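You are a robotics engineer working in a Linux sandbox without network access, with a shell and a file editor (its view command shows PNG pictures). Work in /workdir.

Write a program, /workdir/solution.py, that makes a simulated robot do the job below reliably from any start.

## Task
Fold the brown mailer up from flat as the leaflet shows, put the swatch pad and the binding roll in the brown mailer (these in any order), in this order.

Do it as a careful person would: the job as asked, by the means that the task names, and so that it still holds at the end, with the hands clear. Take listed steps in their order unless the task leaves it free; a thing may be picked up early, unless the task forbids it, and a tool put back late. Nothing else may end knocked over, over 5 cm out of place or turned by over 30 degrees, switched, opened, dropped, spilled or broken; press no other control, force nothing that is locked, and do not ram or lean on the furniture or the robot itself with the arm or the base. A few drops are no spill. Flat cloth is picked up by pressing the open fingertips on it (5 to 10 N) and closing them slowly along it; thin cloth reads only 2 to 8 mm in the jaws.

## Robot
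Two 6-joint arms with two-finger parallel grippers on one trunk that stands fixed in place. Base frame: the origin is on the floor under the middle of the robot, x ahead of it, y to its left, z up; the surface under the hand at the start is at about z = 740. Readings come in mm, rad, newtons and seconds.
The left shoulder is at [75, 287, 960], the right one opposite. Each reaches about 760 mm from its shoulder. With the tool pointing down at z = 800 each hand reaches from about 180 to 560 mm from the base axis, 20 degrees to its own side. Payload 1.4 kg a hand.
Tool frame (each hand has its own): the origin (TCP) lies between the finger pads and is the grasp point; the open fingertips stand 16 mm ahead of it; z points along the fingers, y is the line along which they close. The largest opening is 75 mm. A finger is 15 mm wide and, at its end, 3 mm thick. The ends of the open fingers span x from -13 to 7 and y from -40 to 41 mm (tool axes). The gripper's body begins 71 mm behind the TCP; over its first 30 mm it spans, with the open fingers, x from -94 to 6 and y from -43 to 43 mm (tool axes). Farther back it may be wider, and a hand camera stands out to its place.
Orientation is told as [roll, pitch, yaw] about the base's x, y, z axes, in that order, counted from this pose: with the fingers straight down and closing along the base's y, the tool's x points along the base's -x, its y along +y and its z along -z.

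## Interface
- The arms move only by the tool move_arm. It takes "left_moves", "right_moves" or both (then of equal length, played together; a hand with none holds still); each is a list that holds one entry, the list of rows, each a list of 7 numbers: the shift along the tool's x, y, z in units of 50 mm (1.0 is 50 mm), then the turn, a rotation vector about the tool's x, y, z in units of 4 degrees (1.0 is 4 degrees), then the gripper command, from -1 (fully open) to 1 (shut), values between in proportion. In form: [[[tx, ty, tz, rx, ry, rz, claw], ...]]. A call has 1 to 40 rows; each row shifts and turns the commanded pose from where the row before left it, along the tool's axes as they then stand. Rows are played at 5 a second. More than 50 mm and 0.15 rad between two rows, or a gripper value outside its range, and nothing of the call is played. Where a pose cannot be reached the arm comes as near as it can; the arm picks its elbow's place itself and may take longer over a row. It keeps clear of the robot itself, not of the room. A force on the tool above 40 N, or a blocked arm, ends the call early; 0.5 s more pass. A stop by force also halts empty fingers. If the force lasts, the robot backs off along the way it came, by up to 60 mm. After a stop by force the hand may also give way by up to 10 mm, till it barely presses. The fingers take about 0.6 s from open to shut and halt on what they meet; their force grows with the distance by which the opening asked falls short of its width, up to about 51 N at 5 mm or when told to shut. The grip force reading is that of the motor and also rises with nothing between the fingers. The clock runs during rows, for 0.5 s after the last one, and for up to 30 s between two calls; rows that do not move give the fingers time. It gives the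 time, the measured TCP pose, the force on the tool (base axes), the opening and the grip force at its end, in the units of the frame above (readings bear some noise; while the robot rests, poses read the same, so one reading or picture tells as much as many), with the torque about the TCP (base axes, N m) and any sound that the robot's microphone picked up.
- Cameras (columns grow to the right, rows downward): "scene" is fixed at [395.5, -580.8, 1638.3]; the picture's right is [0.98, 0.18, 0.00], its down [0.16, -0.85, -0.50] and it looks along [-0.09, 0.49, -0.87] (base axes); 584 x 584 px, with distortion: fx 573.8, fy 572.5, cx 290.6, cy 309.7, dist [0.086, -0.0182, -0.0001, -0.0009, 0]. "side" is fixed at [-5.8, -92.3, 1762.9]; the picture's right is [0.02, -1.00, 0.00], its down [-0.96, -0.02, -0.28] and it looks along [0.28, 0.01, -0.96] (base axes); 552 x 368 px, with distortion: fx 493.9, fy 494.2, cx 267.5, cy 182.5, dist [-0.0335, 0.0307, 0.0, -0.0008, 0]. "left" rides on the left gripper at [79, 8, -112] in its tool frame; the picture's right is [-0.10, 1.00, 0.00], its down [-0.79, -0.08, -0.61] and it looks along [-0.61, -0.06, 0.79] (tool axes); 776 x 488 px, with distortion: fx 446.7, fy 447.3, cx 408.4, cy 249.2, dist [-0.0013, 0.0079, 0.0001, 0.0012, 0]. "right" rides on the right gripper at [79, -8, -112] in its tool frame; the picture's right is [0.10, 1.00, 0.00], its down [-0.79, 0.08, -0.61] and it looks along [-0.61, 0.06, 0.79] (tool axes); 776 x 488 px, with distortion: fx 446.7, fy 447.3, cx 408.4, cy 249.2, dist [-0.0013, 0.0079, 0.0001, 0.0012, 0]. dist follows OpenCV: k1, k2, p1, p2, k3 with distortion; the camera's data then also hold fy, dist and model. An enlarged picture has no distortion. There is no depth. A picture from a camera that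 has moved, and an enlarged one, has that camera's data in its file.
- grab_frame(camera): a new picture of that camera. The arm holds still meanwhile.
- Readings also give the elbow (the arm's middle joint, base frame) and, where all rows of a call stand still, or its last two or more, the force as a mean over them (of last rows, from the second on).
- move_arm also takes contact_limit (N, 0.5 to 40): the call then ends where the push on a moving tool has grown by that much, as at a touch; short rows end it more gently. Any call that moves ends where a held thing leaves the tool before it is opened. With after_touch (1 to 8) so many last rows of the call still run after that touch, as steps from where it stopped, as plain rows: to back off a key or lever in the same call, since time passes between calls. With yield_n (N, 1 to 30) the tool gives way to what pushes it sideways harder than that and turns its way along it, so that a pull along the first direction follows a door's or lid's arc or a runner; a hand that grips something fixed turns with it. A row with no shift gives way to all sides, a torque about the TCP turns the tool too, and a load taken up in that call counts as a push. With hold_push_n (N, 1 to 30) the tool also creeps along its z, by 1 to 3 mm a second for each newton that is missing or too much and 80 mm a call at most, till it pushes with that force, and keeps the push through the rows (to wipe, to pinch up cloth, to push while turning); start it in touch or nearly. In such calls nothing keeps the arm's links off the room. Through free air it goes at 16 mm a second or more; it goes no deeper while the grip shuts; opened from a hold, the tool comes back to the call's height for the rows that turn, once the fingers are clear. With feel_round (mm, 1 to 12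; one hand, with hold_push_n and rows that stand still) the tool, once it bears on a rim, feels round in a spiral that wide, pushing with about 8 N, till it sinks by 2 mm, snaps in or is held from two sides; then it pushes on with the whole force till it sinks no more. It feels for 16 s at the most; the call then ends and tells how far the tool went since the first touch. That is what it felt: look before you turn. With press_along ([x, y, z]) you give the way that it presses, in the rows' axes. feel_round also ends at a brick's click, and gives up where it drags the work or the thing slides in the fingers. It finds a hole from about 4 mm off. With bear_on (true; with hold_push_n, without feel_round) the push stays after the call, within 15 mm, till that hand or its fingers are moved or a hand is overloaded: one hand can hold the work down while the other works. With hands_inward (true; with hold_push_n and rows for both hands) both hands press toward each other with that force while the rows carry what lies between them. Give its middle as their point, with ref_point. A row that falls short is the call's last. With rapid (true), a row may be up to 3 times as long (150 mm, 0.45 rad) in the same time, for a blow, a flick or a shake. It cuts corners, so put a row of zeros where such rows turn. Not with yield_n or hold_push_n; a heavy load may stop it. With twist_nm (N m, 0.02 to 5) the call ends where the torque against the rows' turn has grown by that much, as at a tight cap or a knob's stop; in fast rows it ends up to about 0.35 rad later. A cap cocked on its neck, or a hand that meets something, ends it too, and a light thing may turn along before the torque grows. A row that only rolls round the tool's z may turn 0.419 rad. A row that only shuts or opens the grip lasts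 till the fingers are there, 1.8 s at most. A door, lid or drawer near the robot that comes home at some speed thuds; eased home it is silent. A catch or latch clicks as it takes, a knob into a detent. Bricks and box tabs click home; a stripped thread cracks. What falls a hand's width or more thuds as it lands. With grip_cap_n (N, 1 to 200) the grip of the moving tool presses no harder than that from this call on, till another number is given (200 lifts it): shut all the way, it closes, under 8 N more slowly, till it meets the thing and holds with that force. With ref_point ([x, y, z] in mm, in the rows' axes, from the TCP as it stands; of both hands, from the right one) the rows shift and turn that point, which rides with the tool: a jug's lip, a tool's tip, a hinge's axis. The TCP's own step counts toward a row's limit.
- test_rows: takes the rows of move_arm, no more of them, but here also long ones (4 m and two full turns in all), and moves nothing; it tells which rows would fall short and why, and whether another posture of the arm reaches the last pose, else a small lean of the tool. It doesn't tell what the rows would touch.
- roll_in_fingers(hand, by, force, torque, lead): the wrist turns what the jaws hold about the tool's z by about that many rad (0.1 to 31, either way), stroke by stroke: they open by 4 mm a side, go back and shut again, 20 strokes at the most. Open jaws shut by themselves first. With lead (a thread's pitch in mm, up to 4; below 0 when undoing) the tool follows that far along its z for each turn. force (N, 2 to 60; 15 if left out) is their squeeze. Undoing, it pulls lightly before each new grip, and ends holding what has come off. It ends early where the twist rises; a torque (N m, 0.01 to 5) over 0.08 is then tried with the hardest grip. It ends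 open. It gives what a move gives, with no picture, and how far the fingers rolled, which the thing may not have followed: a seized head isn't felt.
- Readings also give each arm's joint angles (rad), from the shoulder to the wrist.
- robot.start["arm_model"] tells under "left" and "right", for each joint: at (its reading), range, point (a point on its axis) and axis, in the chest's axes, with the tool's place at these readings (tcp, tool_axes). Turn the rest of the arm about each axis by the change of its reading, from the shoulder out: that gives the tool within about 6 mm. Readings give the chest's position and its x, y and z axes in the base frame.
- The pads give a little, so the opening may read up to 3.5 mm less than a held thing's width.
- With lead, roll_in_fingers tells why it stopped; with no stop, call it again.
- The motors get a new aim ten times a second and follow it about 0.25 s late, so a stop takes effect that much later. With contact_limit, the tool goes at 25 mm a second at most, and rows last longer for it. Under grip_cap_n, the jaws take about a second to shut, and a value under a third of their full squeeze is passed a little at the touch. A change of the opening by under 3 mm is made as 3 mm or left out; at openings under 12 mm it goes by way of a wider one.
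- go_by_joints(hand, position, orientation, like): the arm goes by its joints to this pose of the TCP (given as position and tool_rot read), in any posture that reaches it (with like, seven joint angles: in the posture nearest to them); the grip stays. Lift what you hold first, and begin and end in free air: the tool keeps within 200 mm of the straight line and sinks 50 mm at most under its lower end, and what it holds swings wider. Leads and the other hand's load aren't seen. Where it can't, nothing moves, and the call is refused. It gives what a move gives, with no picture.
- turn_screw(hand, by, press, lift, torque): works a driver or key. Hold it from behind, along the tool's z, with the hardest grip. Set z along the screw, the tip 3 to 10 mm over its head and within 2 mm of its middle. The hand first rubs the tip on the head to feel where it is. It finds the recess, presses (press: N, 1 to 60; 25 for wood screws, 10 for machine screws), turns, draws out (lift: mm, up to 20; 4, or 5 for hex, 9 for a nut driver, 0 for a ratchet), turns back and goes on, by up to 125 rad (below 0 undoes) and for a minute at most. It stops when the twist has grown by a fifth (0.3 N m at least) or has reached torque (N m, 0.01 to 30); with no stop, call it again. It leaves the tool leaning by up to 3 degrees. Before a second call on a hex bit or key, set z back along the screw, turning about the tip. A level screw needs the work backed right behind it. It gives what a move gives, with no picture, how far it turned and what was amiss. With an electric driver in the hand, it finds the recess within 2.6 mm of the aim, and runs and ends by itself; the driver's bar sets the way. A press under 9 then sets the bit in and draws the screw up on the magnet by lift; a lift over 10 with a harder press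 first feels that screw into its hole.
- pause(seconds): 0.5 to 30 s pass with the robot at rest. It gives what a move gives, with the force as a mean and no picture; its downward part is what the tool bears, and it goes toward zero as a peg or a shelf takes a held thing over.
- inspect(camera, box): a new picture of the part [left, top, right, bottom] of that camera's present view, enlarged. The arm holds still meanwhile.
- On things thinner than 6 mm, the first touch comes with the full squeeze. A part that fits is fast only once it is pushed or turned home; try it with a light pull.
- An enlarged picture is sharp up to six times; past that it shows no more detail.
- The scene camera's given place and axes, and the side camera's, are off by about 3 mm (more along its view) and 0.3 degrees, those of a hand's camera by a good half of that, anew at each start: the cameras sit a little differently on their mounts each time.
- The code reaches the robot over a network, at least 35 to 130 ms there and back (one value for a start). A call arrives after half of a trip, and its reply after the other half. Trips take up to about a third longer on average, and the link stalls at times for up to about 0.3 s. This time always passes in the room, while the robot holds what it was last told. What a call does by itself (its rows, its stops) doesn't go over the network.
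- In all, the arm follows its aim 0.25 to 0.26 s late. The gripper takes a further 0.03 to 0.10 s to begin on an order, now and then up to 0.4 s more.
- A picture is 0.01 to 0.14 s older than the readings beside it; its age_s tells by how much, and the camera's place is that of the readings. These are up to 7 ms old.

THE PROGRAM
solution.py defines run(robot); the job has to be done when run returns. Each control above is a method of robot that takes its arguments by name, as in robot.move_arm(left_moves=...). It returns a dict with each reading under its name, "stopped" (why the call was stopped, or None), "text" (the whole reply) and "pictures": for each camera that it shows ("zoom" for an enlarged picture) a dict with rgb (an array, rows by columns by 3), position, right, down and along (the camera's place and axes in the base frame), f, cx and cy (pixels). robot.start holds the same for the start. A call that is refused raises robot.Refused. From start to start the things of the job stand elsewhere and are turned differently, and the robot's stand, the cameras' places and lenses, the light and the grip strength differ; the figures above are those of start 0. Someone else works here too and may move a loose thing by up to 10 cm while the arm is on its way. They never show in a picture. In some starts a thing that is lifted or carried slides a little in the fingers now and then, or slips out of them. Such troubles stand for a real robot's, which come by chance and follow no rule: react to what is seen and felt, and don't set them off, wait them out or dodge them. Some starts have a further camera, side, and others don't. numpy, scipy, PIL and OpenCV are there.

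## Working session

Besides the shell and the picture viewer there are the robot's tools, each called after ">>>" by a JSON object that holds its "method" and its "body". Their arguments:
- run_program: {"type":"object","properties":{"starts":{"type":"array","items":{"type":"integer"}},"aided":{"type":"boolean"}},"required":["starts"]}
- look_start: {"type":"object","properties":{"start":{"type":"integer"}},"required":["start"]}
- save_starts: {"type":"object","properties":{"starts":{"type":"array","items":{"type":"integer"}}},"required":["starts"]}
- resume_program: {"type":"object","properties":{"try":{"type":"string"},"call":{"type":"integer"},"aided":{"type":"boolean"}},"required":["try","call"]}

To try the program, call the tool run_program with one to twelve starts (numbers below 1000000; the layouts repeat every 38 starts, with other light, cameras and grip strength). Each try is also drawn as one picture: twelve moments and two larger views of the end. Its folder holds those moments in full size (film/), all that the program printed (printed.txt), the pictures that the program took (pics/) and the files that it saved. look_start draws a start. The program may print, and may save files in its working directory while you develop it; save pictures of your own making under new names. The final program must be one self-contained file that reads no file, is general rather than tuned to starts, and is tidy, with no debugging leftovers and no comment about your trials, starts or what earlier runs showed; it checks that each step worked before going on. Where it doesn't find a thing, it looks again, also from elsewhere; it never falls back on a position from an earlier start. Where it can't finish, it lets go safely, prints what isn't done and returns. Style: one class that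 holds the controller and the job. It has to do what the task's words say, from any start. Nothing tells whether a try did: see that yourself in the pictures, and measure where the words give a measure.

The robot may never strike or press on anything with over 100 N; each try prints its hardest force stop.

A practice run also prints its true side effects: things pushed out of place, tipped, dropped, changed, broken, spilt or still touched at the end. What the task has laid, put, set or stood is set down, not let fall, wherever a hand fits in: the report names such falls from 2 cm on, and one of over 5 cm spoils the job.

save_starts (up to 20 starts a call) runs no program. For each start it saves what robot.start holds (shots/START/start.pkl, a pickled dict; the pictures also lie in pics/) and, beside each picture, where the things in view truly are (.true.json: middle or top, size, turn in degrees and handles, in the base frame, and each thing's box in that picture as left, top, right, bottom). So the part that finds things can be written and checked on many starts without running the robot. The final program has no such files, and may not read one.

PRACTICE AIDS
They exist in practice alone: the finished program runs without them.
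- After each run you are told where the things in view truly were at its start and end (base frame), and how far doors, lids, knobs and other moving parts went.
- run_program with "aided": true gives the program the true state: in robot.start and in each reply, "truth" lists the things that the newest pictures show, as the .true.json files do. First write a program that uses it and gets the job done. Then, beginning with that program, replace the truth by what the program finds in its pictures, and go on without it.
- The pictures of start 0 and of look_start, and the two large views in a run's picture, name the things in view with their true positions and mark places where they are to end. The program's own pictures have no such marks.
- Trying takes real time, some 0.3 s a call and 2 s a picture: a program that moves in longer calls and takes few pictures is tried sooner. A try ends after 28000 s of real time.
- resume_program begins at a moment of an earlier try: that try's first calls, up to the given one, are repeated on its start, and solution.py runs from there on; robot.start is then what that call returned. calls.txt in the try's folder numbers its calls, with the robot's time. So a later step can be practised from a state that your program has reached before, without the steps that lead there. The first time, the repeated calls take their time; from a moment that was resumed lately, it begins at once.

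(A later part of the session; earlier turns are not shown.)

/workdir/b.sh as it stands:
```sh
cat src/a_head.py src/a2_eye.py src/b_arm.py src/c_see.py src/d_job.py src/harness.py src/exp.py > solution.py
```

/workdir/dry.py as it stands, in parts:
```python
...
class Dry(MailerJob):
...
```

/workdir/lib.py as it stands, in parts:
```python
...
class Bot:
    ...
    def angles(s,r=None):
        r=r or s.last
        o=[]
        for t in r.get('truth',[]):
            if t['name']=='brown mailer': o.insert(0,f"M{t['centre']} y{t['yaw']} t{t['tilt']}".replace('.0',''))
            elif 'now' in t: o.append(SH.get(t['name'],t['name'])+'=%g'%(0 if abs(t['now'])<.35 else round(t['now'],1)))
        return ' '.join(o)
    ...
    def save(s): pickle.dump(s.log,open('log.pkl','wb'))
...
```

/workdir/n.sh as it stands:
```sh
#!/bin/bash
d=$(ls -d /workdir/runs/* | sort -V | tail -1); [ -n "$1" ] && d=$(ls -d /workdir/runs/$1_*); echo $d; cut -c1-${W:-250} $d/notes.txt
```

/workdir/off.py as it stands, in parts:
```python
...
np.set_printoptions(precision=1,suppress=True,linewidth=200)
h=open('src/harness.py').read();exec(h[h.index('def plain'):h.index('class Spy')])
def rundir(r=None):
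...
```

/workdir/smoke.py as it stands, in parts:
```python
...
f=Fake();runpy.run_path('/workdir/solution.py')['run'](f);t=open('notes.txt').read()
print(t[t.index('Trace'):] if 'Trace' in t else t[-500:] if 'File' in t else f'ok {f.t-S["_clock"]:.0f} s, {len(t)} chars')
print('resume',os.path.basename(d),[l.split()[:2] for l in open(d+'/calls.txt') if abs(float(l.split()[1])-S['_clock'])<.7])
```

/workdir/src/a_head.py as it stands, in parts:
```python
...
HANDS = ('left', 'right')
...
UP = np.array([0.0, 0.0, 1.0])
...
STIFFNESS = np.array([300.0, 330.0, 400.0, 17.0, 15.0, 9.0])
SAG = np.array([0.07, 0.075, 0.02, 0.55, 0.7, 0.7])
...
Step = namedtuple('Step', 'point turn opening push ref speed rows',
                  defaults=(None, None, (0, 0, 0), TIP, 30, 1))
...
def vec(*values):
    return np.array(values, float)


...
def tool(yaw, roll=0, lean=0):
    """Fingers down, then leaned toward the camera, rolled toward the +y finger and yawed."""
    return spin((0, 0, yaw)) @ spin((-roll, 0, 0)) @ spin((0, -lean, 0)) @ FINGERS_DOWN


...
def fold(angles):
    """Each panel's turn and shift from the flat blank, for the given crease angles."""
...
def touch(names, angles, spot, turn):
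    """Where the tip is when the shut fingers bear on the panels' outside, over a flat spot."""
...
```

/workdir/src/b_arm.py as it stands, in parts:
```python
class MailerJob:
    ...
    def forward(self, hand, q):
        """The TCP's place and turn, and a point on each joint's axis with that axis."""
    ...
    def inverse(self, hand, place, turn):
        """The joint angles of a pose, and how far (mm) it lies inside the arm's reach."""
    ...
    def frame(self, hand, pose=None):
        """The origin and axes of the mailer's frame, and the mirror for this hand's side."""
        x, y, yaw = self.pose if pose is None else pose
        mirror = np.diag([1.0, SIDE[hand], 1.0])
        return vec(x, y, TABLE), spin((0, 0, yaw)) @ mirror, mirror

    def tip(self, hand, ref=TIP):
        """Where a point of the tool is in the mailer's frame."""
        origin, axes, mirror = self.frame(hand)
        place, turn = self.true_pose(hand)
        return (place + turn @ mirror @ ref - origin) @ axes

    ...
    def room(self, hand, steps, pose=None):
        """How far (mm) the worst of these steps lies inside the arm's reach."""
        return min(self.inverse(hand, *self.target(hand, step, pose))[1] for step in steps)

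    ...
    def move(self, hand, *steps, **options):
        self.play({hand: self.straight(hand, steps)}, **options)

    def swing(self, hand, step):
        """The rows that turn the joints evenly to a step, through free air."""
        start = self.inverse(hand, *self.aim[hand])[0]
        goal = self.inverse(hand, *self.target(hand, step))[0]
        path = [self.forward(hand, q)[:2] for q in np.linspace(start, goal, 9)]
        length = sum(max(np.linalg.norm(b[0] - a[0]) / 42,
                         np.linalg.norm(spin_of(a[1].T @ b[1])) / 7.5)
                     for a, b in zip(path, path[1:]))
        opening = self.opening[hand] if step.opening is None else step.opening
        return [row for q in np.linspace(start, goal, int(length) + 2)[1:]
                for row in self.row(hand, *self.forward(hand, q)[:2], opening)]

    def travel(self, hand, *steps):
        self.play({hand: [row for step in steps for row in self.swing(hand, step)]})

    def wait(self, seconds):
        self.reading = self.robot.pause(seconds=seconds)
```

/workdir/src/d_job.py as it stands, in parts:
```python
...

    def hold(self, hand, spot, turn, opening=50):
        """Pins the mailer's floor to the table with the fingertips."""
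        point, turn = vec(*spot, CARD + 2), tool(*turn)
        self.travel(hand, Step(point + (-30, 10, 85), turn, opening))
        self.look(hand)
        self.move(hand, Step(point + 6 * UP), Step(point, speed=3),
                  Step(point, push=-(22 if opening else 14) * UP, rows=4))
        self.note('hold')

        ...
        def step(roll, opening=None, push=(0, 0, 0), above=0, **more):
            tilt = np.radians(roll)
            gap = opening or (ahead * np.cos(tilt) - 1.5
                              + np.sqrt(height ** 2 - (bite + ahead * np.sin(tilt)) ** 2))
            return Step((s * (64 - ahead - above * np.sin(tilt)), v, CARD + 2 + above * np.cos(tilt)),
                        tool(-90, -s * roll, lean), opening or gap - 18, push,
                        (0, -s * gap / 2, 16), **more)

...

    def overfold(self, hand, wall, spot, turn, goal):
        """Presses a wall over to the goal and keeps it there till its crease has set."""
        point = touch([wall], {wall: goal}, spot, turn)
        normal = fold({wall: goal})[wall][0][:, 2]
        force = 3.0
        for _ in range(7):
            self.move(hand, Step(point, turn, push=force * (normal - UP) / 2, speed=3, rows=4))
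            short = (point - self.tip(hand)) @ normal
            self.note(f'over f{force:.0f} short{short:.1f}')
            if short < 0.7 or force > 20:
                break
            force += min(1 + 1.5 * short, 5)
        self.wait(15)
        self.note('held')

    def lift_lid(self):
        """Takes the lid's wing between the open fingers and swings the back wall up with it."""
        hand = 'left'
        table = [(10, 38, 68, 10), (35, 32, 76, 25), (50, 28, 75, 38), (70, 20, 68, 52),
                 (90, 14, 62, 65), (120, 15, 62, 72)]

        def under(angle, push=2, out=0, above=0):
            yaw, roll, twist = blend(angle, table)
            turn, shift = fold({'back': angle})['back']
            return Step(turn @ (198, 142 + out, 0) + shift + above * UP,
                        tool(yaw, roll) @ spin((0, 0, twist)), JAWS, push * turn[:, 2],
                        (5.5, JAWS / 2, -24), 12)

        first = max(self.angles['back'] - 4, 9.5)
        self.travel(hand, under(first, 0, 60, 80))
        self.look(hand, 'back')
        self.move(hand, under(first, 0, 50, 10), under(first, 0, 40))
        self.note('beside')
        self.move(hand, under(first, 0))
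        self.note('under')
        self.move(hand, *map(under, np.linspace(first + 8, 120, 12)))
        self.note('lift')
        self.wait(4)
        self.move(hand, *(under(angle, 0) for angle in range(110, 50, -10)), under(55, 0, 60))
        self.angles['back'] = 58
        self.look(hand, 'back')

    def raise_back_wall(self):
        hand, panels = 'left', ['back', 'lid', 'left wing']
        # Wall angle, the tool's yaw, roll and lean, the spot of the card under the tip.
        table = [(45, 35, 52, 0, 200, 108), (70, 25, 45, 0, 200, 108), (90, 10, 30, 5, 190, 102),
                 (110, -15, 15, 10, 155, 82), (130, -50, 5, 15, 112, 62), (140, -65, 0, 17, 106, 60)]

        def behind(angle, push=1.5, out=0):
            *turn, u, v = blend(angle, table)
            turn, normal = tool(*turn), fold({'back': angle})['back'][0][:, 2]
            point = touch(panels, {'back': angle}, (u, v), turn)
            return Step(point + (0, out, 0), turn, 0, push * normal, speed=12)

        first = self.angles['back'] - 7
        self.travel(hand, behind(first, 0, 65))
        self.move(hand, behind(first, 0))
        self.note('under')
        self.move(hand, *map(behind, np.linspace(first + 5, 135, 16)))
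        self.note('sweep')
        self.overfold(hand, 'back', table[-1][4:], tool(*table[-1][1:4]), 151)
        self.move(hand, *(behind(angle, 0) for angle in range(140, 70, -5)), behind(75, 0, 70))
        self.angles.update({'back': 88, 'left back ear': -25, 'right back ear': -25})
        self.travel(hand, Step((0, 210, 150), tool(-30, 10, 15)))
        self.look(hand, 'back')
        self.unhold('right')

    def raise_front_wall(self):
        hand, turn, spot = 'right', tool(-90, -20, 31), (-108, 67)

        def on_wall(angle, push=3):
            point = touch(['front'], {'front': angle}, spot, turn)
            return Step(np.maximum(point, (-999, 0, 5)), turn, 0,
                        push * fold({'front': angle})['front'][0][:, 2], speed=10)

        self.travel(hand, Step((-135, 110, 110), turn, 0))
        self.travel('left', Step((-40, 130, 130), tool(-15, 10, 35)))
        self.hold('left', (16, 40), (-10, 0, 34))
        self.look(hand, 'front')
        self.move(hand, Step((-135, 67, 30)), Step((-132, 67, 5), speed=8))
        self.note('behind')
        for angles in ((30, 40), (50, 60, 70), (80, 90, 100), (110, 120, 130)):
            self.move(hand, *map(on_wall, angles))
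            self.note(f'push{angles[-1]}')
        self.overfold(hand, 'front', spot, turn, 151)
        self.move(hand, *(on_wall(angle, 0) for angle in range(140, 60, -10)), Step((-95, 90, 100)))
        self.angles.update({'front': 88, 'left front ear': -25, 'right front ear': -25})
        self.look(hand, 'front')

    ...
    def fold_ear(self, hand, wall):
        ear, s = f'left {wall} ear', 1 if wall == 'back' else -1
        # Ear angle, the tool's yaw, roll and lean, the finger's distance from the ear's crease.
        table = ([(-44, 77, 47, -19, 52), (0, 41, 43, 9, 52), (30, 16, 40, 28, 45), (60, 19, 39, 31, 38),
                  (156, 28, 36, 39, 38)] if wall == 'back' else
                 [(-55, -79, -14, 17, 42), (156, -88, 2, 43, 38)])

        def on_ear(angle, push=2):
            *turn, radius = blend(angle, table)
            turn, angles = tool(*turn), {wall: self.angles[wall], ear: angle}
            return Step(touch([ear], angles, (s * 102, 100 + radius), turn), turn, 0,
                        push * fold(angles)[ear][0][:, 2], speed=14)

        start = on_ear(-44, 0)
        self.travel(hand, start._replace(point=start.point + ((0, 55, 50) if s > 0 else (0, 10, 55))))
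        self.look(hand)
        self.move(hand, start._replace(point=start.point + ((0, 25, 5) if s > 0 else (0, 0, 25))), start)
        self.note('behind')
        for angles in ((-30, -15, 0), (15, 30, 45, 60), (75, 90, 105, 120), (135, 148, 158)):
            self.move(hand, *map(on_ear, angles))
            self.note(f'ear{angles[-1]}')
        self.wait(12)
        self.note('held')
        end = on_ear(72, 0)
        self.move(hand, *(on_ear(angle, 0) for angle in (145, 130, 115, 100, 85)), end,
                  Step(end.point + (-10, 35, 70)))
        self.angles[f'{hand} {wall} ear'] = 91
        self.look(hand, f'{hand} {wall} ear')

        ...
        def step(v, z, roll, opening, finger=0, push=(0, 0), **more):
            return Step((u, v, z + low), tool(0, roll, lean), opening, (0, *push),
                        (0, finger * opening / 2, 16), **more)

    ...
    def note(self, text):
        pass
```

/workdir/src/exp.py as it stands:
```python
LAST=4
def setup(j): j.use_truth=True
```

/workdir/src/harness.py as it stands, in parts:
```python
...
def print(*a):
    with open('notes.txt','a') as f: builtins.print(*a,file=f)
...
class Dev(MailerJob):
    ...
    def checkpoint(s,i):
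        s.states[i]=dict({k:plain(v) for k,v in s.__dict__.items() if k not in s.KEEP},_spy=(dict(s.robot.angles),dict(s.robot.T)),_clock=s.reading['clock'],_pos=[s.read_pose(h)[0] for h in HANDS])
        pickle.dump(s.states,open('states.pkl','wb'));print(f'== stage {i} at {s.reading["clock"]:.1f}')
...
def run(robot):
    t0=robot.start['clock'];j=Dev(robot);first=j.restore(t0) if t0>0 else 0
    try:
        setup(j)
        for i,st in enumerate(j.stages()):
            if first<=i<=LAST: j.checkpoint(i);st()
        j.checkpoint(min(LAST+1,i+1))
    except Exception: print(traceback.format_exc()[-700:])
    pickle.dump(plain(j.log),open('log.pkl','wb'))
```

>>> {"method": "resume_program", "body": {"try": "071_start25", "call": 56, "aided": true}}

```text
start 25: the program ran to its end; ended at 192 s after 42 calls; force stops 0; side effects: mailer is still touched; picture: runs/073_start25/film.png
truly, at the start (base frame, mm): brown mailer middle [410.0, 125.0, 741.0], turned -78.0 degrees; swatch pad middle [557.0, -105.0, 752.0], turned 164.0 degrees; brown mailer inside top [414.0, 126.0, 743.0], turned -78.0 degrees; binding roll middle [386.0, -208.0, 756.0], turned 56.0 degrees; brown mailer left outer wall middle [382.0, 254.0, 741.0], turned to 0.0 degrees (shut 90.0, open 0.0); brown mailer left wall top middle [375.0, 286.0, 741.0], turned to 0.0 degrees (shut 90.0, open 0.0); brown mailer left front ear middle [293.0, 231.0, 741.0], turned to 0.0 degrees (shut 90.0, open 0.0); brown mailer left back ear middle [472.0, 270.0, 741.0], turned to 0.0 degrees (shut 90.0, open 0.0); brown mailer left inner wall middle [368.0, 317.0, 741.0], turned to 0.0 degrees (shut 90.0, open 0.0); brown mailer front wall middle [320.0, 105.0, 741.0],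 turned to 0.0 degrees (shut 90.0, open 0.0); brown mailer right inner wall middle [452.0, -67.0, 741.0], turned to 0.0 degrees (shut 90.0, open 0.0); brown mailer back wall middle [501.0, 145.0, 741.0], turned to 0.0 degrees (shut 90.0, open 0.0); brown mailer right front ear middle [348.0, -20.0, 741.0], turned to -0.0 degrees (shut 90.0, open 0.0); brown mailer right wall top middle [445.0, -36.0, 741.0], turned to 0.0 degrees (shut 90.0, open 0.0); brown mailer right outer wall middle [439.0, -5.0, 741.0], turned to 0.0 degrees (shut 90.0, open 0.0); brown mailer left lid wing middle [568.0, 276.0, 741.0], turned to 0.0 degrees (shut 90.0, open 0.0)
truly, at the end (base frame, mm): brown mailer middle [418.0, 125.0, 741.0], turned -75.0 degrees; swatch pad middle [570.0, -108.0, 752.0], turned 157.0 degrees; brown mailer inside top [422.0, 126.0, 743.0], turned -75.0 degrees; binding roll middle [386.0, -208.0, 756.0], turned 56.0 degrees; brown mailer back wall middle [482.0, 143.0, 771.0], turned to 84.3 degrees (shut 90.0, open 0.0); brown mailer front wall middle [340.0, 104.0, 765.0], turned to 55.1 degrees (shut 90.0, open 0.0); brown mailer left outer wall middle [383.0, 253.0, 742.0], turned to 0.1 degrees (shut 90.0, open 0.0); brown mailer right front ear middle [375.0, -20.0, 765.0], turned to 1.3 degrees (shut 90.0, open 0.0); brown mailer left back ear middle [455.0, 268.0, 768.0], turned to -12.7 degrees (shut 90.0, open 0.0); brown mailer left front ear middle [307.0, 228.0, 764.0], turned to 0.0 degrees (shut 90.0, open 0.0); brown mailer left wall top middle [374.0, 284.0, 742.0], turned to 0.0 degrees (shut 90.0, open 0.0); brown mailer lid middle [491.0, 145.0, 861.0], turned to 0.1 degrees (shut 90.0, open 0.0); brown mailer left lid wing middle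 [461.0, 254.0, 863.0], turned to 1.3 degrees (shut 90.0, open 0.0); brown mailer left inner wall middle [366.0, 315.0, 742.0], turned to 0.0 degrees (shut 90.0, open 0.0); brown mailer right outer wall middle [452.0, -3.0, 742.0], turned to 0.2 degrees (shut 90.0, open 0.0); brown mailer right wall top middle [461.0, -34.0, 742.0], turned to 0.0 degrees (shut 90.0, open 0.0)
truly, parts that move: brown mailer left outer wall turns from 90 (shut) to 0 (open) degrees: 0 at the start, 0 to 0.1 on the way, 0.1 at the end; brown mailer left wall top turns from 90 (shut) to 0 (open) degrees: 0 at the start, 0 to 0 on the way, 0 at the end; brown mailer left front ear turns from 90 (shut) to 0 (open) degrees: 0 at the start, 0 to 0 on the way, 0 at the end; brown mailer left back ear turns from 90 (shut) to 0 (open) degrees: 0 at the start, -27.1 to 0.1 on the way, -12.7 at the end; brown mailer left inner wall turns from 90 (shut) to 0 (open) degrees: 0 at the start, 0 to 0 on the way, 0 at the end; brown mailer front wall turns from 90 (shut) to 0 (open) degrees: 0 at the start, 0 to 96.2 on the way, 55.1 at the end; brown mailer right inner wall turns from 90 (shut) to 0 (open) degrees: 0 at the start, 0 to 0 on the way, -0 at the end; brown mailer back wall turns from 90 (shut) to 0 (open) degrees: 0 at the start, 0 to 146 on the way, 84.3 at the end
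```

```bash
cd /workdir; W=130 ./n.sh
```

```text
/workdir/runs/073_start25
resumed /workdir/runs/072_start25/states.pkl 2
== stage 2 at 76.8
[80] look0: r(-56,65,91) e(0,0,1) F(1,-1,0) g0/40 front=19 back=14 lid=-2  
[83] hold: r(-25,51,8) e(1,-4,3) F(-4,1,18) g0/40   
[86] look1: l(225,160,124) e(-2,-1,0) F(-2,-1,0) g74/0   
[88] beside: l(227,141,44) e(0,0,0) F(-2,-1,1) g74/0   
[90] under: l(227,101,44) e(0,0,0) F(1,1,-1) g74/0   
[95] lift: l(-23,91,115) e(0,-1,0) F(3,2,0) g75/1 back=117 Lw=5 lid=7  
[104] look2: l(144,150,129) e(0,0,0) F(-2,-1,0) g74/0 back=62 Lw=2 lid=1  
== stage 3 at 104.4
[109] under: l(180,108,86) e(1,0,-1) F(4,1,-2) g13/0 back=56  
[116] sweep: l(39,61,38) e(2,0,1) F(-1,1,3) g0/31 Lbe=-2 back=135 Rbe=-2  
[118] over f3 short9.8: l(44,58,29) e(14,-2,3) F(4,0,5) g0/31   
[119] over f8 short9.7: l(45,57,29) e(15,-3,3) F(5,0,9) g0/31 Lbe=-5 back=138 Rbe=-5  
[121] over f13 short9.3: l(46,57,28) e(16,-3,2) F(5,-3,12) g0/30 Lbe=-11 back=140 Rbe=-11  
[122] over f18 short7.1: l(44,58,26) e(14,-2,0) F(7,-1,12) g0/31 Lbe=-17 back=142 Rbe=-17  
[124] over f23 short7.0: l(44,57,26) e(14,-3,0) F(7,-1,19) g0/31 Lbe=-22 back=144 Rbe=-22 lid=-1  
[139] held: l(43,57,25) e(14,-3,-1) F(7,-1,18) g0/31 Lbe=-27 back=146 Rbe=-27 lid=-3  
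[150] look3: l(1,210,150) e(1,0,0) F(3,1,0) g0/31 Lbe=-13 back=86 Rbe=-13 lid=0  
[152] unhold: r(-55,65,89) e(1,0,0) F(2,-2,-2) g0/40   
== stage 4 at 152.2
[157] look4: l(-16,49,90) e(-2,-1,0) F(-1,1,1) g50/0   
[159] hold: l(16,41,6) e(0,1,1) F(-5,1,32) g50/0   
[159] look5: r(-135,110,111) e(0,0,1) F(1,0,0) g0/40   
[162] behind: r(-133,67,6) e(-1,0,1) F(-1,1,0) g0/40   
[163] push40: r(-117,66,14) e(-7,-1,-2) F(-5,0,-1) g0/40 front=24  
[165] push70: r(-98,69,36) e(-12,2,-4) F(-7,3,1) g0/40 front=51 M[2.6 0.2 1. ] 
[167] push100: r(-68,68,44) e(-7,1,-2) F(-6,2,2) g0/40 front=82 M[3.7 0.5 1.4] 
[168] push130: r(-59,70,31) e(-20,3,-8) F(-10,2,4) g0/40 front=91 M[3.7 0.5 1.4] 
[170] over f3 short3.4: r(-56,71,15) e(-29,4,-12) F(-8,1,4) g0/40 front=96 M[3.9 0.5 1.4] 
[172] over f8 short1.3: r(-57,73,12) e(-29,6,-15) F(-5,-3,3) g0/40  M[4.2 0.5 1.6] 
[173] over f11 short-1.1: r(-57,78,9) e(-29,11,-18) F(-4,-3,1) g0/41 Rfe=4 M[4.5 0.5 1.6] 
[189] held: r(-56,81,8) e(-28,14,-19) F(-5,-1,3) g0/40  M[5.1 0.4 1.7] 
[192] look6: r(-95,91,100) e(0,1,0) F(1,-2,-1) g0/40 front=55 back=84 Rfe=1 M[6.6 0.8 2.6] 
== stage 5 at 192.1
```

```bash
cd /workdir; python3 - <<'E'
s=open('src/b_arm.py').read()
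s=s.replace('''    def swing(self, hand, step):''','''    def lack(self, hand, step):
        """The further push that would bring the soft arm to this step's point."""
        _, axes, mirror = self.frame(hand)
        place, turn, points, hinges = self.forward(hand, self.inverse(hand, *self.aim[hand])[0])
        levers = np.cross(hinges, place + turn @ mirror @ step.ref - points) @ axes
        give = levers.T * (1 / STIFFNESS + np.radians(SAG)) @ levers / 1000
        return np.linalg.solve(give + 0.2 * np.eye(3), step.point - self.tip(hand, step.ref))

    def follow(self, hand, *legs):
        """Moves leg by leg against the card's spring, and adds the push that has been lacking."""
        extra = np.zeros(3)
        for leg in legs:
            self.move(hand, *(step._replace(push=step.push + extra) for step in leg))
            self.note(f'leg {leg[-1].point.round()} {(leg[-1].push + extra).round()}')
            extra += np.clip(0.75 * self.lack(hand, leg[-1]), -5, 5)
            extra *= min(1, 16 / np.linalg.norm(extra))

    def swing(self, hand, step):''')
open('src/b_arm.py','w').write(s)
s=open('src/d_job.py').read()
a=s.index("    def overfold(self");b=s.index("    def lift_lid(")
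s=s[:a]+s[b:]
a=s.index("        first = self.angles['back'] - 7");b=s.index("        self.angles.update({'back': 88")
s=s[:a]+'''        first = self.angles['back'] - 7
        self.travel(hand, behind(first, 0, 65))
        self.move(hand, behind(first, 0), *map(behind, np.linspace(first + 5, 125, 14)))
        self.follow(hand, [behind(130, 3), behind(135, 5)], [behind(143, 8)], [behind(148, 10)],
                    *[[behind(151, 10)._replace(rows=3)]] * 3)
        self.wait(15)
        self.note('held')
        self.move(hand, *(behind(angle, 0) for angle in range(140, 70, -5)), behind(75, 0, 70))
'''+s[b:]
a=s.index("        for angles in ((30, 40), (50, 60, 70)");b=s.index("        self.move(hand, *(on_wall(angle, 0) for")
s=s[:a]+'''        self.follow(hand, *([on_wall(angle, 6) for angle in range(last - 15, last + 1, 5)]
                            for last in (45, 70, 95, 115, 135)),
                    [on_wall(143, 9)], [on_wall(148, 11)], *[[on_wall(151, 11)._replace(rows=3)]] * 3)
        self.wait(15)
        self.note('held')
'''+s[b:]
a=s.index("        for angles in ((-30, -15, 0)");b=s.index("        self.wait(12)")
s=s[:a]+'''        self.follow(hand, *([on_ear(angle) for angle in range(last - 30, last + 1, 15)]
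                            for last in (0, 45, 90, 135)), [on_ear(148)], [on_ear(156)], [on_ear(156)])
'''+s[b:]
s=s.replace('''    def hold(self, hand, spot, turn, opening=50):''','''    def hold(self, hand, spot, turn, opening=50, pull=(0, 0)):''').replace("push=-(22 if opening else 14) * UP, rows=4","push=(*pull, -22 if opening else -14), rows=4")
s=s.replace("(16, 40), (-10, 0, 34))","(16, 40), (-10, 0, 34), pull=(-3, 0))")
open('src/d_job.py','w').write(s)
E
echo "LAST=5
def setup(j): j.use_truth=True" > src/exp.py; sh b.sh; python3 smoke.py 73 3
```

```text
ok 150 s, 3681 chars
resume 073_start25 [['67', '104.4'], ['68', '104.5']]
```

>>> {"method": "resume_program", "body": {"try": "073_start25", "call": 68, "aided": true}}

```text
start 25: the program ran to its end; ended at 163 s after 22 calls; force stops 1, the hardest at 40 N; side effects: mailer is still touched; picture: runs/074_start25/film.png
truly, at the start (base frame, mm): brown mailer middle [410.0, 125.0, 741.0], turned -78.0 degrees; swatch pad middle [557.0, -105.0, 752.0], turned 164.0 degrees; brown mailer inside top [414.0, 126.0, 743.0], turned -78.0 degrees; binding roll middle [386.0, -208.0, 756.0], turned 56.0 degrees; brown mailer left outer wall middle [382.0, 254.0, 741.0], turned to 0.0 degrees (shut 90.0, open 0.0); brown mailer left wall top middle [375.0, 286.0, 741.0], turned to 0.0 degrees (shut 90.0, open 0.0); brown mailer left front ear middle [293.0, 231.0, 741.0], turned to 0.0 degrees (shut 90.0, open 0.0); brown mailer left back ear middle [472.0, 270.0, 741.0], turned to 0.0 degrees (shut 90.0, open 0.0); brown mailer left inner wall middle [368.0, 317.0, 741.0], turned to 0.0 degrees (shut 90.0, open 0.0); brown mailer front wall middle [320.0, 105.0, 741.0],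 turned to 0.0 degrees (shut 90.0, open 0.0); brown mailer right inner wall middle [452.0, -67.0, 741.0], turned to 0.0 degrees (shut 90.0, open 0.0); brown mailer back wall middle [501.0, 145.0, 741.0], turned to 0.0 degrees (shut 90.0, open 0.0); brown mailer right front ear middle [348.0, -20.0, 741.0], turned to -0.0 degrees (shut 90.0, open 0.0); brown mailer right wall top middle [445.0, -36.0, 741.0], turned to 0.0 degrees (shut 90.0, open 0.0); brown mailer right outer wall middle [439.0, -5.0, 741.0], turned to 0.0 degrees (shut 90.0, open 0.0); brown mailer left lid wing middle [568.0, 276.0, 741.0], turned to 0.0 degrees (shut 90.0, open 0.0)
truly, at the end (base frame, mm): brown mailer middle [414.0, 124.0, 741.0], turned -78.0 degrees; swatch pad middle [560.0, -106.0, 752.0], turned 163.0 degrees; brown mailer inside top [418.0, 125.0, 743.0], turned -78.0 degrees; binding roll middle [386.0, -208.0, 756.0], turned 56.0 degrees; brown mailer back wall middle [474.0, 138.0, 771.0], turned to 94.9 degrees (shut 90.0, open 0.0); brown mailer right front ear middle [353.0, -21.0, 750.0], turned to -0.0 degrees (shut 90.0, open 0.0); brown mailer front wall middle [325.0, 105.0, 750.0], turned to 17.2 degrees (shut 90.0, open 0.0); brown mailer left outer wall middle [386.0, 254.0, 742.0], turned to 0.7 degrees (shut 90.0, open 0.0); brown mailer left back ear middle [468.0, 259.0, 771.0], turned to -45.2 degrees (shut 90.0, open 0.0); brown mailer lid middle [479.0, 139.0, 861.0], turned to -11.2 degrees (shut 90.0, open 0.0); brown mailer left wall top middle [379.0, 285.0, 742.0], turned to -0.0 degrees (shut 90.0, open 0.0); brown mailer left front ear middle [298.0, 230.0, 750.0], turned to 0.0 degrees (shut 90.0, open 0.0); brown mailer left lid wing middle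 [454.0, 249.0, 863.0], turned to 1.4 degrees (shut 90.0, open 0.0); brown mailer right outer wall middle [443.0, -5.0, 742.0], turned to 0.4 degrees (shut 90.0, open 0.0); brown mailer left inner wall middle [372.0, 316.0, 743.0], turned to -0.0 degrees (shut 90.0, open 0.0); brown mailer right wall top middle [450.0, -37.0, 742.0], turned to 0.0 degrees (shut 90.0, open 0.0)
truly, parts that move: brown mailer left outer wall turns from 90 (shut) to 0 (open) degrees: 0 at the start, 0 to 0.7 on the way, 0.7 at the end; brown mailer left wall top turns from 90 (shut) to 0 (open) degrees: 0 at the start, 0 to 0 on the way, -0 at the end; brown mailer left front ear turns from 90 (shut) to 0 (open) degrees: 0 at the start, 0 to 0 on the way, 0 at the end; brown mailer left back ear turns from 90 (shut) to 0 (open) degrees: 0 at the start, -78.9 to 0.1 on the way, -45.2 at the end; brown mailer left inner wall turns from 90 (shut) to 0 (open) degrees: 0 at the start, 0 to 0 on the way, -0 at the end; brown mailer front wall turns from 90 (shut) to 0 (open) degrees: 0 at the start, 0 to 19.2 on the way, 17.2 at the end; brown mailer right inner wall turns from 90 (shut) to 0 (open) degrees: 0 at the start, 0 to 0 on the way, -0 at the end; brown mailer back wall turns from 90 (shut) to 0 (open) degrees: 0 at the start, 0 to 161.2 on the way, 94.9 at the end
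```

```bash
cd /workdir; W=135 ./n.sh
```

```text
/workdir/runs/074_start25
resumed /workdir/runs/073_start25/states.pkl 3
== stage 3 at 105.7
[117] leg [36. 61. 37.] [-4.  0. -4.]: l(25,64,40) e(-12,3,3) F(2,1,14) g0/32 Lbe=-17 front=19 back=143 Lw=2 Rbe=-17  
[119] leg [34. 60. 31.] [ -3.  -1. -11.]: l(20,64,33) e(-14,4,2) F(-1,1,24) g0/31 Lbe=-42 back=151 Rbe=-42 lid=-11  
[120] leg [31. 60. 28.] [ -1.  -2. -18.]: l(16,64,27) e(-15,4,-1) F(-2,1,21) g0/32 Lbe=-72 back=160 Rbe=-72 lid=-24  
[121] leg [30. 60. 26.] [  2.  -2. -20.]: l(14,65,26) e(-16,5,0) F(-2,2,25) g0/32 Lbe=-77 Rbe=-77 lid=-26  
[122] leg [30. 60. 26.] [  4.  -3. -21.]: l(13,65,25) e(-17,5,-1) F(-6,3,28) g0/31 back=161  
[123] leg [30. 60. 26.] [  5.  -3. -21.]: l(13,65,25) e(-17,5,-1) F(-5,3,26) g0/32   
[139] held: l(13,65,25) e(-16,5,-1) F(-6,3,25) g0/32 Lbe=-79 Rbe=-79  
[149] look0: l(1,210,150) e(1,0,0) F(-1,0,-2) g0/31 Lbe=-45 back=97 Rbe=-45 lid=-11  
[152] unhold: r(-56,65,89) e(1,0,-1) F(2,-3,0) g0/40   
== stage 4 at 151.8
[156] look1: l(-16,50,90) e(-2,0,1) F(0,2,-1) g50/0   
[159] hold: l(17,40,7) e(1,0,2) F(-2,1,31) g50/0   
[159] look2: r(-135,110,111) e(0,0,1) F(1,0,0) g0/40   
[162] behind: r(-133,68,6) e(-1,1,1) F(-1,1,2) g0/40   

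    ~~~~~~~~~^^^^^^^^^^^^^^^^^^^^^^^^^^^^^^^^^^^^^^^^^^^^^^^^^^^^^^^^^^^^^^^^
  File "solution.py", line 536, in move
    self.play({hand: self.straight(hand, steps)}, **options)
    ~~~~~~~~~^^^^^^^^^^^^^^^^^^^^^^^^^^^^^^^^^^^^^^^^^^^^^^^
  File "solution.py", line 1001, in play
    s.hand=list(rows)[0];super().play(rows,**k)
                         ~~~~~~~~~~~~^^^^^^^^^^
  File "solution.py", line 533, in play
    raise Trouble(f"a move ended early ({self.reading['stopped'] or short[0]})")
<run_path>.Trouble: a move ended early (stopped in row 3 (left hand): the force on the tool passed its limit at 40 N (the readings are 
```

```bash
cd /workdir; cat > t40.py <<'E'
exec(open('dry.py').read().split("if __name__")[0])
np.set_printoptions(precision=0,suppress=True,linewidth=200)
POSES=[(378,-22,8),(378,130,12),(385,280,10),(420,0,15),(420,260,15),(464,130,12)]
j=Dry(30,POSES[0])
for yaw in (-40,-65,-90):
  for roll,lean in ((15,10),(25,10),(25,20),(35,10),(35,20)):
    R=tool(yaw,roll,lean);out=[]
    for th in (120,135,151):
        p=touch(['back','lid'],{'back':th},(108,60),R);out.append(np.array([j.room('left',[Step(p,R)],vec(*q)) for q in POSES]))
    print(yaw,roll,lean,(-R[:,2]*100),*out)
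E
python3 t40.py
```

```text
-40 15 10 [ 3. 31. 95.] [ 91. 144. 121.  80. 102.  60.] [101. 155. 133.  89. 113.  71.] [110. 166. 143.  98. 124.  81.]
-40 25 10 [13. 43. 89.] [ 89. 129.  92.  79.  77.  44.] [ 99. 141. 103.  89.  88.  56.] [108. 151. 113.  98.  99.  65.]
-40 25 20 [-1. 52. 85.] [135. 171. 122. 125. 111.  86.] [145. 183. 133. 135. 123.  98.] [154. 193. 143. 144. 133. 108.]
-40 35 10 [23. 54. 81.] [ 84. 112.  52.  75.  51.  26.] [ 94. 123.  63.  86.  62.  38.] [103. 133.  73.  94.  71.  47.]
-40 35 20 [ 8. 63. 77.] [131. 153.  91. 123.  84.  68.] [141. 165. 100. 133.  95.  79.] [150. 169. 110. 142. 105.  89.]
-65 15 10 [16. 27. 95.] [ 64. 120. 105.  53.  83.  36.] [ 74. 131. 115.  62.  94.  47.] [ 82. 141. 125.  70. 105.  57.]
-65 25 10 [30. 33. 89.] [44. 92. 53. 34. 45.  6.] [ 54. 103.  64.  43.  57.  17.] [ 63. 112.  75.  52.  69.  27.]
-65 25 20 [22. 48. 85.] [ 84. 122.  72.  74.  68.  36.] [ 94. 133.  82.  84.  79.  47.] [103. 143.  92.  93.  89.  57.]
-65 35 10 [44. 40. 81.] [ 23.  53.  -5.  13. -22. -48.] [ 33.  65.   9.  23.  -3. -45.] [ 41.  77.  21.  31.  12. -41.]
-65 35 20 [34. 54. 77.] [61. 91. 15. 53. 14. -0.] [ 72. 102.  27.  63.  28.  16.] [ 80. 111.  39.  72.  41.  25.]
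-90 15 10 [25. 17. 95.] [ 43. 105.  85.  31.  74.  22.] [ 52. 115.  95.  39.  84.  32.] [ 59. 124. 105.  47.  95.  41.]
-90 25 10 [42. 17. 89.] [  9.  54.  30. -29.  12. -50.] [ 19.  65.  41.   7.  25. -48.] [ 27.  76.  53.  15.  37. -25.]
-90 25 20 [40. 34. 85.] [ 36.  73.  27.  26.  17. -42.] [46. 84. 38. 35. 30. -4.] [54. 95. 50. 43. 42. 17.]
-90 35 10 [56. 17. 81.] [-57.  -4. -32. -53. -89. -77.] [-53.  10. -17. -50. -50. -74.] [-49.  22.  -4. -46. -31. -70.]
-90 35 20 [54. 34. 77.] [-20.  17. -34. -37. -70. -70.] [  7.  30. -19. -14. -41. -67.] [ 20.  41.  -6.  10. -23. -64.]
```

```bash
cd /workdir; python3 - <<'E'
s=open('src/d_job.py').read()
s=s.replace('''    def lift_lid(self):''','''    def overfold(self, hand, wall, v, goal=151):
        """Presses a wall on from where the finger has it, and waits till its crease has set."""
        s = 1 if wall == 'back' else -1
        _, axes, mirror = self.frame(hand)
        turn, force = axes.T @ self.aim[hand][1] @ mirror, 6.0
        for angle in (goal - 13, goal - 7, goal - 3, goal, goal, goal):
            u, _, z = self.tip(hand)
            radius = np.clip(np.hypot(u - 64 * s, z), 34, 54)
            point = touch([wall], {wall: angle}, (s * (64 + radius), v), turn)
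            outward, _, normal = fold({wall: angle})[wall][0].T
            self.move(hand, Step(point, push=force * normal + s * outward * (44 - radius) / 4,
                                 speed=3, rows=3))
            short = (point - self.tip(hand)) @ normal
            self.note(f'over{angle} r{radius:.0f} f{force:.0f} short{short:.1f}')
            force = np.clip(force + min(1.2 * short, 5), 2, 24)
        self.wait(15)
        self.note('held')

    def lift_lid(self):''')
s=s.replace('''(110, -15, 15, 10, 155, 82), (130, -50, 5, 15, 112, 62), (140, -65, 0, 17, 106, 60)]''','''(110, -20, 22, 8, 150, 80), (125, -55, 22, 10, 112, 62), (132, -70, 22, 10, 108, 60)]''')
a=s.index("        self.move(hand, behind(first, 0), *map(behind");b=s.index("        self.move(hand, *(behind(angle, 0) for angle")
s=s[:a]+'''        self.move(hand, behind(first, 0), *map(behind, np.linspace(first + 5, 132, 16)))
        self.note('sweep')
        self.overfold(hand, 'back', 60)
'''+s[b:]
a=s.index("        self.follow(hand, *([on_wall(angle, 6)");b=s.index("        self.move(hand, *(on_wall(angle, 0) for")
s=s[:a]+'''        self.follow(hand, *([on_wall(angle, 5) for angle in range(last - 15, last + 1, 5)]
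                            for last in (45, 70, 90, 110, 130)))
        self.overfold(hand, 'front', spot[1])
'''+s[b:]
s=s.replace('''        self.move(hand, Step(point + 6 * UP), Step(point, speed=3),
                  Step(point, push=(*pull, -22 if opening else -14), rows=4))
''','''        self.move(hand, Step(point + 6 * UP), Step(point, speed=3), Step(point, push=-6 * UP, rows=2))
        self.move(hand, Step(self.tip(hand), push=(*pull, -20 if opening else -14), rows=3))
''')
open('src/d_job.py','w').write(s)
E
sh b.sh; python3 smoke.py 73 3
```

```text
ok 154 s, 3687 chars
resume 073_start25 [['67', '104.4'], ['68', '104.5']]
```

>>> {"method": "resume_program", "body": {"try": "073_start25", "call": 68, "aided": true}}

```text
start 25: the program ran to its end; ended at 165 s after 23 calls; force stops 1, the hardest at 40 N; side effects: mailer is still touched; picture: runs/075_start25/film.png
truly, at the start (base frame, mm): brown mailer middle [410.0, 125.0, 741.0], turned -78.0 degrees; swatch pad middle [557.0, -105.0, 752.0], turned 164.0 degrees; brown mailer inside top [414.0, 126.0, 743.0], turned -78.0 degrees; binding roll middle [386.0, -208.0, 756.0], turned 56.0 degrees; brown mailer left outer wall middle [382.0, 254.0, 741.0], turned to 0.0 degrees (shut 90.0, open 0.0); brown mailer left wall top middle [375.0, 286.0, 741.0], turned to 0.0 degrees (shut 90.0, open 0.0); brown mailer left front ear middle [293.0, 231.0, 741.0], turned to 0.0 degrees (shut 90.0, open 0.0); brown mailer left back ear middle [472.0, 270.0, 741.0], turned to 0.0 degrees (shut 90.0, open 0.0); brown mailer left inner wall middle [368.0, 317.0, 741.0], turned to 0.0 degrees (shut 90.0, open 0.0); brown mailer front wall middle [320.0, 105.0, 741.0], turned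 to 0.0 degrees (shut 90.0, open 0.0); brown mailer right inner wall middle [452.0, -67.0, 741.0], turned to 0.0 degrees (shut 90.0, open 0.0); brown mailer back wall middle [501.0, 145.0, 741.0], turned to 0.0 degrees (shut 90.0, open 0.0); brown mailer right front ear middle [348.0, -20.0, 741.0], turned to -0.0 degrees (shut 90.0, open 0.0); brown mailer right wall top middle [445.0, -36.0, 741.0], turned to 0.0 degrees (shut 90.0, open 0.0); brown mailer right outer wall middle [439.0, -5.0, 741.0], turned to 0.0 degrees (shut 90.0, open 0.0); brown mailer left lid wing middle [568.0, 276.0, 741.0], turned to 0.0 degrees (shut 90.0, open 0.0)
truly, at the end (base frame, mm): brown mailer middle [414.0, 124.0, 741.0], turned -78.0 degrees; swatch pad middle [560.0, -107.0, 752.0], turned 163.0 degrees; brown mailer inside top [418.0, 125.0, 743.0], turned -78.0 degrees; binding roll middle [386.0, -208.0, 756.0], turned 56.0 degrees; brown mailer back wall middle [476.0, 138.0, 771.0], turned to 91.8 degrees (shut 90.0, open 0.0); brown mailer right front ear middle [353.0, -20.0, 750.0], turned to -0.0 degrees (shut 90.0, open 0.0); brown mailer front wall middle [325.0, 105.0, 750.0], turned to 17.2 degrees (shut 90.0, open 0.0); brown mailer left outer wall middle [386.0, 254.0, 742.0], turned to 0.5 degrees (shut 90.0, open 0.0); brown mailer left back ear middle [466.0, 262.0, 770.0], turned to -35.6 degrees (shut 90.0, open 0.0); brown mailer lid middle [480.0, 139.0, 862.0], turned to -6.6 degrees (shut 90.0, open 0.0); brown mailer left wall top middle [379.0, 285.0, 742.0], turned to -0.0 degrees (shut 90.0, open 0.0); brown mailer left front ear middle [298.0, 231.0, 750.0], turned to 0.0 degrees (shut 90.0, open 0.0); brown mailer left lid wing middle [455.0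, 249.0, 863.0], turned to 1.4 degrees (shut 90.0, open 0.0); brown mailer right outer wall middle [442.0, -5.0, 742.0], turned to 0.2 degrees (shut 90.0, open 0.0); brown mailer right wall top middle [449.0, -37.0, 742.0], turned to 0.0 degrees (shut 90.0, open 0.0); brown mailer left inner wall middle [372.0, 317.0, 742.0], turned to -0.0 degrees (shut 90.0, open 0.0)
truly, parts that move: brown mailer left outer wall turns from 90 (shut) to 0 (open) degrees: 0 at the start, 0 to 0.5 on the way, 0.5 at the end; brown mailer left wall top turns from 90 (shut) to 0 (open) degrees: 0 at the start, 0 to 0 on the way, -0 at the end; brown mailer left front ear turns from 90 (shut) to 0 (open) degrees: 0 at the start, 0 to 0 on the way, 0 at the end; brown mailer left back ear turns from 90 (shut) to 0 (open) degrees: 0 at the start, -64.2 to 0.1 on the way, -35.6 at the end; brown mailer left inner wall turns from 90 (shut) to 0 (open) degrees: 0 at the start, 0 to 0 on the way, -0 at the end; brown mailer front wall turns from 90 (shut) to 0 (open) degrees: 0 at the start, 0 to 19.2 on the way, 17.2 at the end; brown mailer right inner wall turns from 90 (shut) to 0 (open) degrees: 0 at the start, 0 to 0 on the way, -0 at the end; brown mailer back wall turns from 90 (shut) to 0 (open) degrees: 0 at the start, 0 to 156.4 on the way, 91.8 at the end
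```

```bash
cd /workdir; W=135 ./n.sh
```

```text
/workdir/runs/075_start25
resumed /workdir/runs/074_start25/states.pkl 3
== stage 3 at 105.7
[117] sweep: l(34,61,41) e(-3,1,4) F(2,0,4) g0/31 front=19 back=134 Lw=2  
[118] over138 r51 f6 short1.1: l(31,61,38) e(2,1,0) F(5,0,7) g0/31 Lbe=-9 back=140 Rbe=-9  
[120] over144 r51 f7 short2.6: l(28,61,35) e(3,1,1) F(6,-1,9) g0/31 Lbe=-19 back=144 Rbe=-19  
[121] over148 r50 f10 short3.0: l(26,60,33) e(3,0,2) F(7,0,15) g0/31 Lbe=-28 back=147 Rbe=-28 lid=-5  
[122] over151 r50 f14 short2.1: l(23,60,30) e(1,0,2) F(7,1,17) g0/31 Lbe=-38 back=150 Rbe=-38 lid=-9  
[123] over151 r51 f17 short0.5: l(23,61,29) e(1,1,0) F(7,0,17) g0/31 Lbe=-50 back=152 Rbe=-50 lid=-14  
[125] over151 r50 f17 short-0.1: l(23,60,28) e(1,0,-1) F(6,0,17) g0/31 Lbe=-54 Rbe=-54 lid=-15  
[140] held: l(23,60,27) e(1,0,-2) F(6,-1,13) g0/31 Lbe=-64 back=156 Rbe=-64 lid=-20  
[150] look0: l(1,209,150) e(1,-1,0) F(2,0,-1) g0/31 Lbe=-36 back=93 Rbe=-36 lid=-7  
[153] unhold: r(-55,65,90) e(1,0,0) F(2,-1,-1) g0/40   
== stage 4 at 152.9
[157] look1: l(-16,50,89) e(-2,0,0) F(-1,2,1) g50/0   
[161] hold: l(18,38,8) e(0,-1,-1) F(1,1,25) g50/0   
[161] look2: r(-135,110,111) e(0,0,1) F(1,0,1) g0/40   
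[163] behind: r(-132,67,5) e(0,0,0) F(-1,0,1) g0/40   

    ~~~~~~~~~^^^^^^^^^^^^^^^^^^^^^^^^^^^^^^^^^^^^^^^^^^^^^^^^^^^^^^^^^^^^^^^^
  File "solution.py", line 536, in move
    self.play({hand: self.straight(hand, steps)}, **options)
    ~~~~~~~~~^^^^^^^^^^^^^^^^^^^^^^^^^^^^^^^^^^^^^^^^^^^^^^^
  File "solution.py", line 1015, in play
    s.hand=list(rows)[0];super().play(rows,**k)
                         ~~~~~~~~~~~~^^^^^^^^^^
  File "solution.py", line 533, in play
    raise Trouble(f"a move ended early ({self.reading['stopped'] or short[0]})")
<run_path>.Trouble: a move ended early (stopped in row 3 (left hand): the force on the tool passed its limit at 40 N (the readings are 
```

```bash
cd /workdir; grep -a "Trouble:" runs/075_start25/notes.txt; python3 - <<'E'
s=open('src/harness.py').read()
s=s.replace("""    except Exception: print(traceback.format_exc()[-700:])""","""    except Exception as e:
        tb=traceback.extract_tb(e.__traceback__);print('EXC',type(e).__name__,str(e)[:200],[f'{t.name}:{t.lineno}' for t in tb[1:]][:6])
        for j.hand in HANDS: j.note('end')""")
open('src/harness.py','w').write(s)
s=open('smoke.py').read()
s=s.replace("print(t[t.index('Trace'):] if 'Trace' in t else t[-500:] if 'File' in t else","print(t[t.index('EXC'):][:400] if 'EXC' in t else")
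open('smoke.py','w').write(s)
E
cat > t41.py <<'E'
exec(open('off.py').read())
turn=tool(-90,-20,31)
for a in (20,30,35,40,45,55,70,90): print(a,touch(['front'],{'front':a},(-108,67),turn))
E
python3 t41.py; python3 -c "
from PIL import Image
im=Image.open('runs/075_start25/film.png');im.crop((0,600,1280,1000)).save('v/a.png')"
```

```text
<run_path>.Trouble: a move ended early (stopped in row 3 (left hand): the force on the tool passed its limit at 40 N (the readings are from after the stop); the commanded pose is now the measured one)
20 [-120.5   67.   -25.1]
30 [-115.1   67.     0.8]
35 [-112.5   67.     8.9]
40 [-109.4   67.    15.7]
45 [-106.1   67.    21.5]
55 [-98.8  67.   30.7]
70 [-85.8  67.   40.3]
90 [-68.7  67.   45.4]
```

View /workdir/v/a.png

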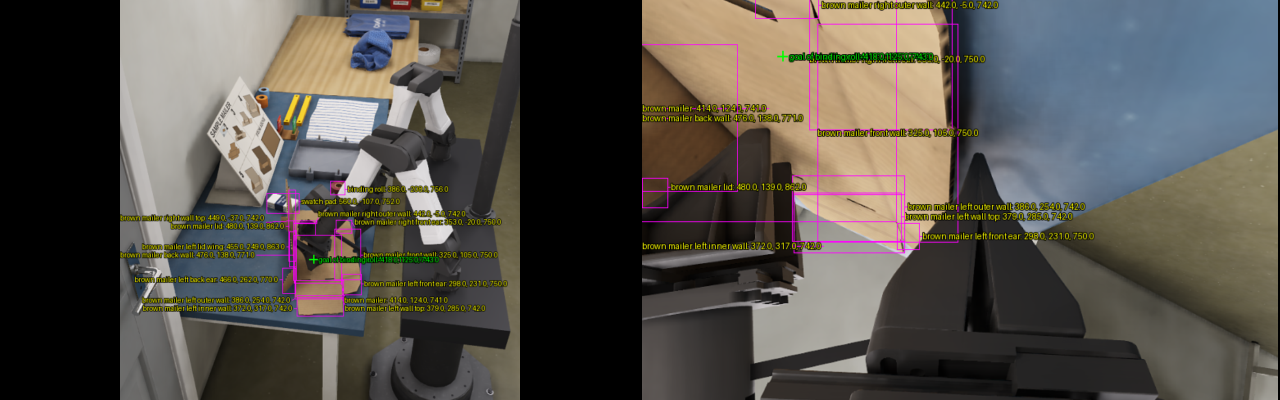

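```bash
cd /workdir; cat > src/exp.py <<'E'
LAST=5
def setup(j):
    j.use_truth=True;old=j.follow
    def follow(hand,*legs):
        if 'x' not in j.__dict__:
            j.x=1;s=legs[0][0]
            for u,f in ((-124,0),(-120,1),(-117,2),(-115,3),(-115,4),(-115,5)):
                j.move(hand,s._replace(point=vec(u,67,5),push=s.push*f/5,rows=3));j.note(f'{u} {f}');j.hand='left';j.note('  holder')
        old(hand,*legs)
    j.follow=follow
E
sed -i 's/goal=151/goal=149/' src/d_job.py; sh b.sh; python3 smoke.py 75 4
```

```text
EXC AttributeError Can't get local object 'setup.<locals>.follow' ['checkpoint:996']
[153] end: l(2,209,150) e(1,-1,0) F(0,0,0) g0/10 Lbe=-36 front=19 back=93 Rbe=-36 lid=-7  
[153] end: r(-55,65,90) e(1,0,0) F(0,0,0) g0/10   

resume 075_start25 [['82', '152.9']]
```

```bash
cd /workdir; sed -i "s/if k not in s.KEEP}/if k not in s.KEEP and not callable(v)}/" src/harness.py; sh b.sh; python3 smoke.py 75 4
```

```text
ok 115 s, 3632 chars
resume 075_start25 [['82', '152.9']]
```

>>> {"method": "resume_program", "body": {"try": "075_start25", "call": 82, "aided": true}}

```text
start 25: the program ran to its end; ended at 269 s after 56 calls; force stops 0; side effects: mailer is still touched; picture: runs/076_start25/film.png
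truly, at the start (base frame, mm): brown mailer middle [410.0, 125.0, 741.0], turned -78.0 degrees; swatch pad middle [557.0, -105.0, 752.0], turned 164.0 degrees; brown mailer inside top [414.0, 126.0, 743.0], turned -78.0 degrees; binding roll middle [386.0, -208.0, 756.0], turned 56.0 degrees; brown mailer left outer wall middle [382.0, 254.0, 741.0], turned to 0.0 degrees (shut 90.0, open 0.0); brown mailer left wall top middle [375.0, 286.0, 741.0], turned to 0.0 degrees (shut 90.0, open 0.0); brown mailer left front ear middle [293.0, 231.0, 741.0], turned to 0.0 degrees (shut 90.0, open 0.0); brown mailer left back ear middle [472.0, 270.0, 741.0], turned to 0.0 degrees (shut 90.0, open 0.0); brown mailer left inner wall middle [368.0, 317.0, 741.0], turned to 0.0 degrees (shut 90.0, open 0.0); brown mailer front wall middle [320.0, 105.0, 741.0], turned to 0.0 degrees (shut 90.0, open 0.0); brown mailer right inner wall middle [452.0, -67.0, 741.0], turned to 0.0 degrees (shut 90.0, open 0.0); brown mailer back wall middle [501.0, 145.0, 741.0], turned to 0.0 degrees (shut 90.0, open 0.0); brown mailer right front ear middle [348.0, -20.0, 741.0], turned to -0.0 degrees (shut 90.0, open 0.0); brown mailer right wall top middle [445.0, -36.0, 741.0], turned to 0.0 degrees (shut 90.0, open 0.0); brown mailer right outer wall middle [439.0, -5.0, 741.0], turned to 0.0 degrees (shut 90.0, open 0.0); brown mailer left lid wing middle [568.0, 276.0, 741.0], turned to 0.0 degrees (shut 90.0, open 0.0)
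truly, at the end (base frame, mm): brown mailer middle [420.0, 128.0, 741.0], turned -73.0 degrees; swatch pad middle [574.0, -107.0, 752.0], turned 152.0 degrees; brown mailer inside top [423.0, 129.0, 743.0], turned -73.0 degrees; binding roll middle [386.0, -208.0, 756.0], turned 56.0 degrees; brown mailer back wall middle [484.0, 148.0, 770.0], turned to 82.7 degrees (shut 90.0, open 0.0); brown mailer front wall middle [358.0, 109.0, 770.0], turned to 88.4 degrees (shut 90.0, open 0.0); brown mailer left outer wall middle [381.0, 255.0, 742.0], turned to 0.9 degrees (shut 90.0, open 0.0); brown mailer right front ear middle [397.0, -13.0, 769.0], turned to 3.6 degrees (shut 90.0, open 0.0); brown mailer left back ear middle [464.0, 271.0, 767.0], turned to -35.5 degrees (shut 90.0, open 0.0); brown mailer left front ear middle [313.0, 229.0, 769.0], turned to -16.3 degrees (shut 90.0, open 0.0); brown mailer left wall top middle [371.0, 286.0, 742.0], turned to -0.0 degrees (shut 90.0, open 0.0); brown mailer lid middle [502.0, 154.0, 860.0], turned to -6.5 degrees (shut 90.0, open 0.0); brown mailer right wall top middle [468.0, -29.0, 742.0], turned to 0.7 degrees (shut 90.0, open 0.0); brown mailer right outer wall middle [458.0, 2.0, 741.0], turned to 0.0 degrees (shut 90.0, open 0.0); brown mailer right inner wall middle [477.0, -60.0, 742.0], turned to 0.4 degrees (shut 90.0, open 0.0); brown mailer right back ear middle [487.0, 42.0, 773.0], turned to 86.0 degrees (shut 90.0, open 0.0)
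truly, parts that move: brown mailer left outer wall turns from 90 (shut) to 0 (open) degrees: 0 at the start, 0 to 1.3 on the way, 0.9 at the end; brown mailer left wall top turns from 90 (shut) to 0 (open) degrees: 0 at the start, 0 to 0 on the way, -0 at the end; brown mailer left front ear turns from 90 (shut) to 0 (open) degrees: 0 at the start, -32.9 to 0 on the way, -16.3 at the end; brown mailer left back ear turns from 90 (shut) to 0 (open) degrees: 0 at the start, -64.2 to 0.1 on the way, -35.5 at the end; brown mailer left inner wall turns from 90 (shut) to 0 (open) degrees: 0 at the start, 0 to 0 on the way, 0 at the end; brown mailer front wall turns from 90 (shut) to 0 (open) degrees: 0 at the start, 0 to 147.9 on the way, 88.4 at the end; brown mailer right inner wall turns from 90 (shut) to 0 (open) degrees: 0 at the start, 0 to 0.4 on the way, 0.4 at the end; brown mailer back wall turns from 90 (shut) to 0 (open) degrees: 0 at the start, 0 to 156.4 on the way, 82.7 at the end
```

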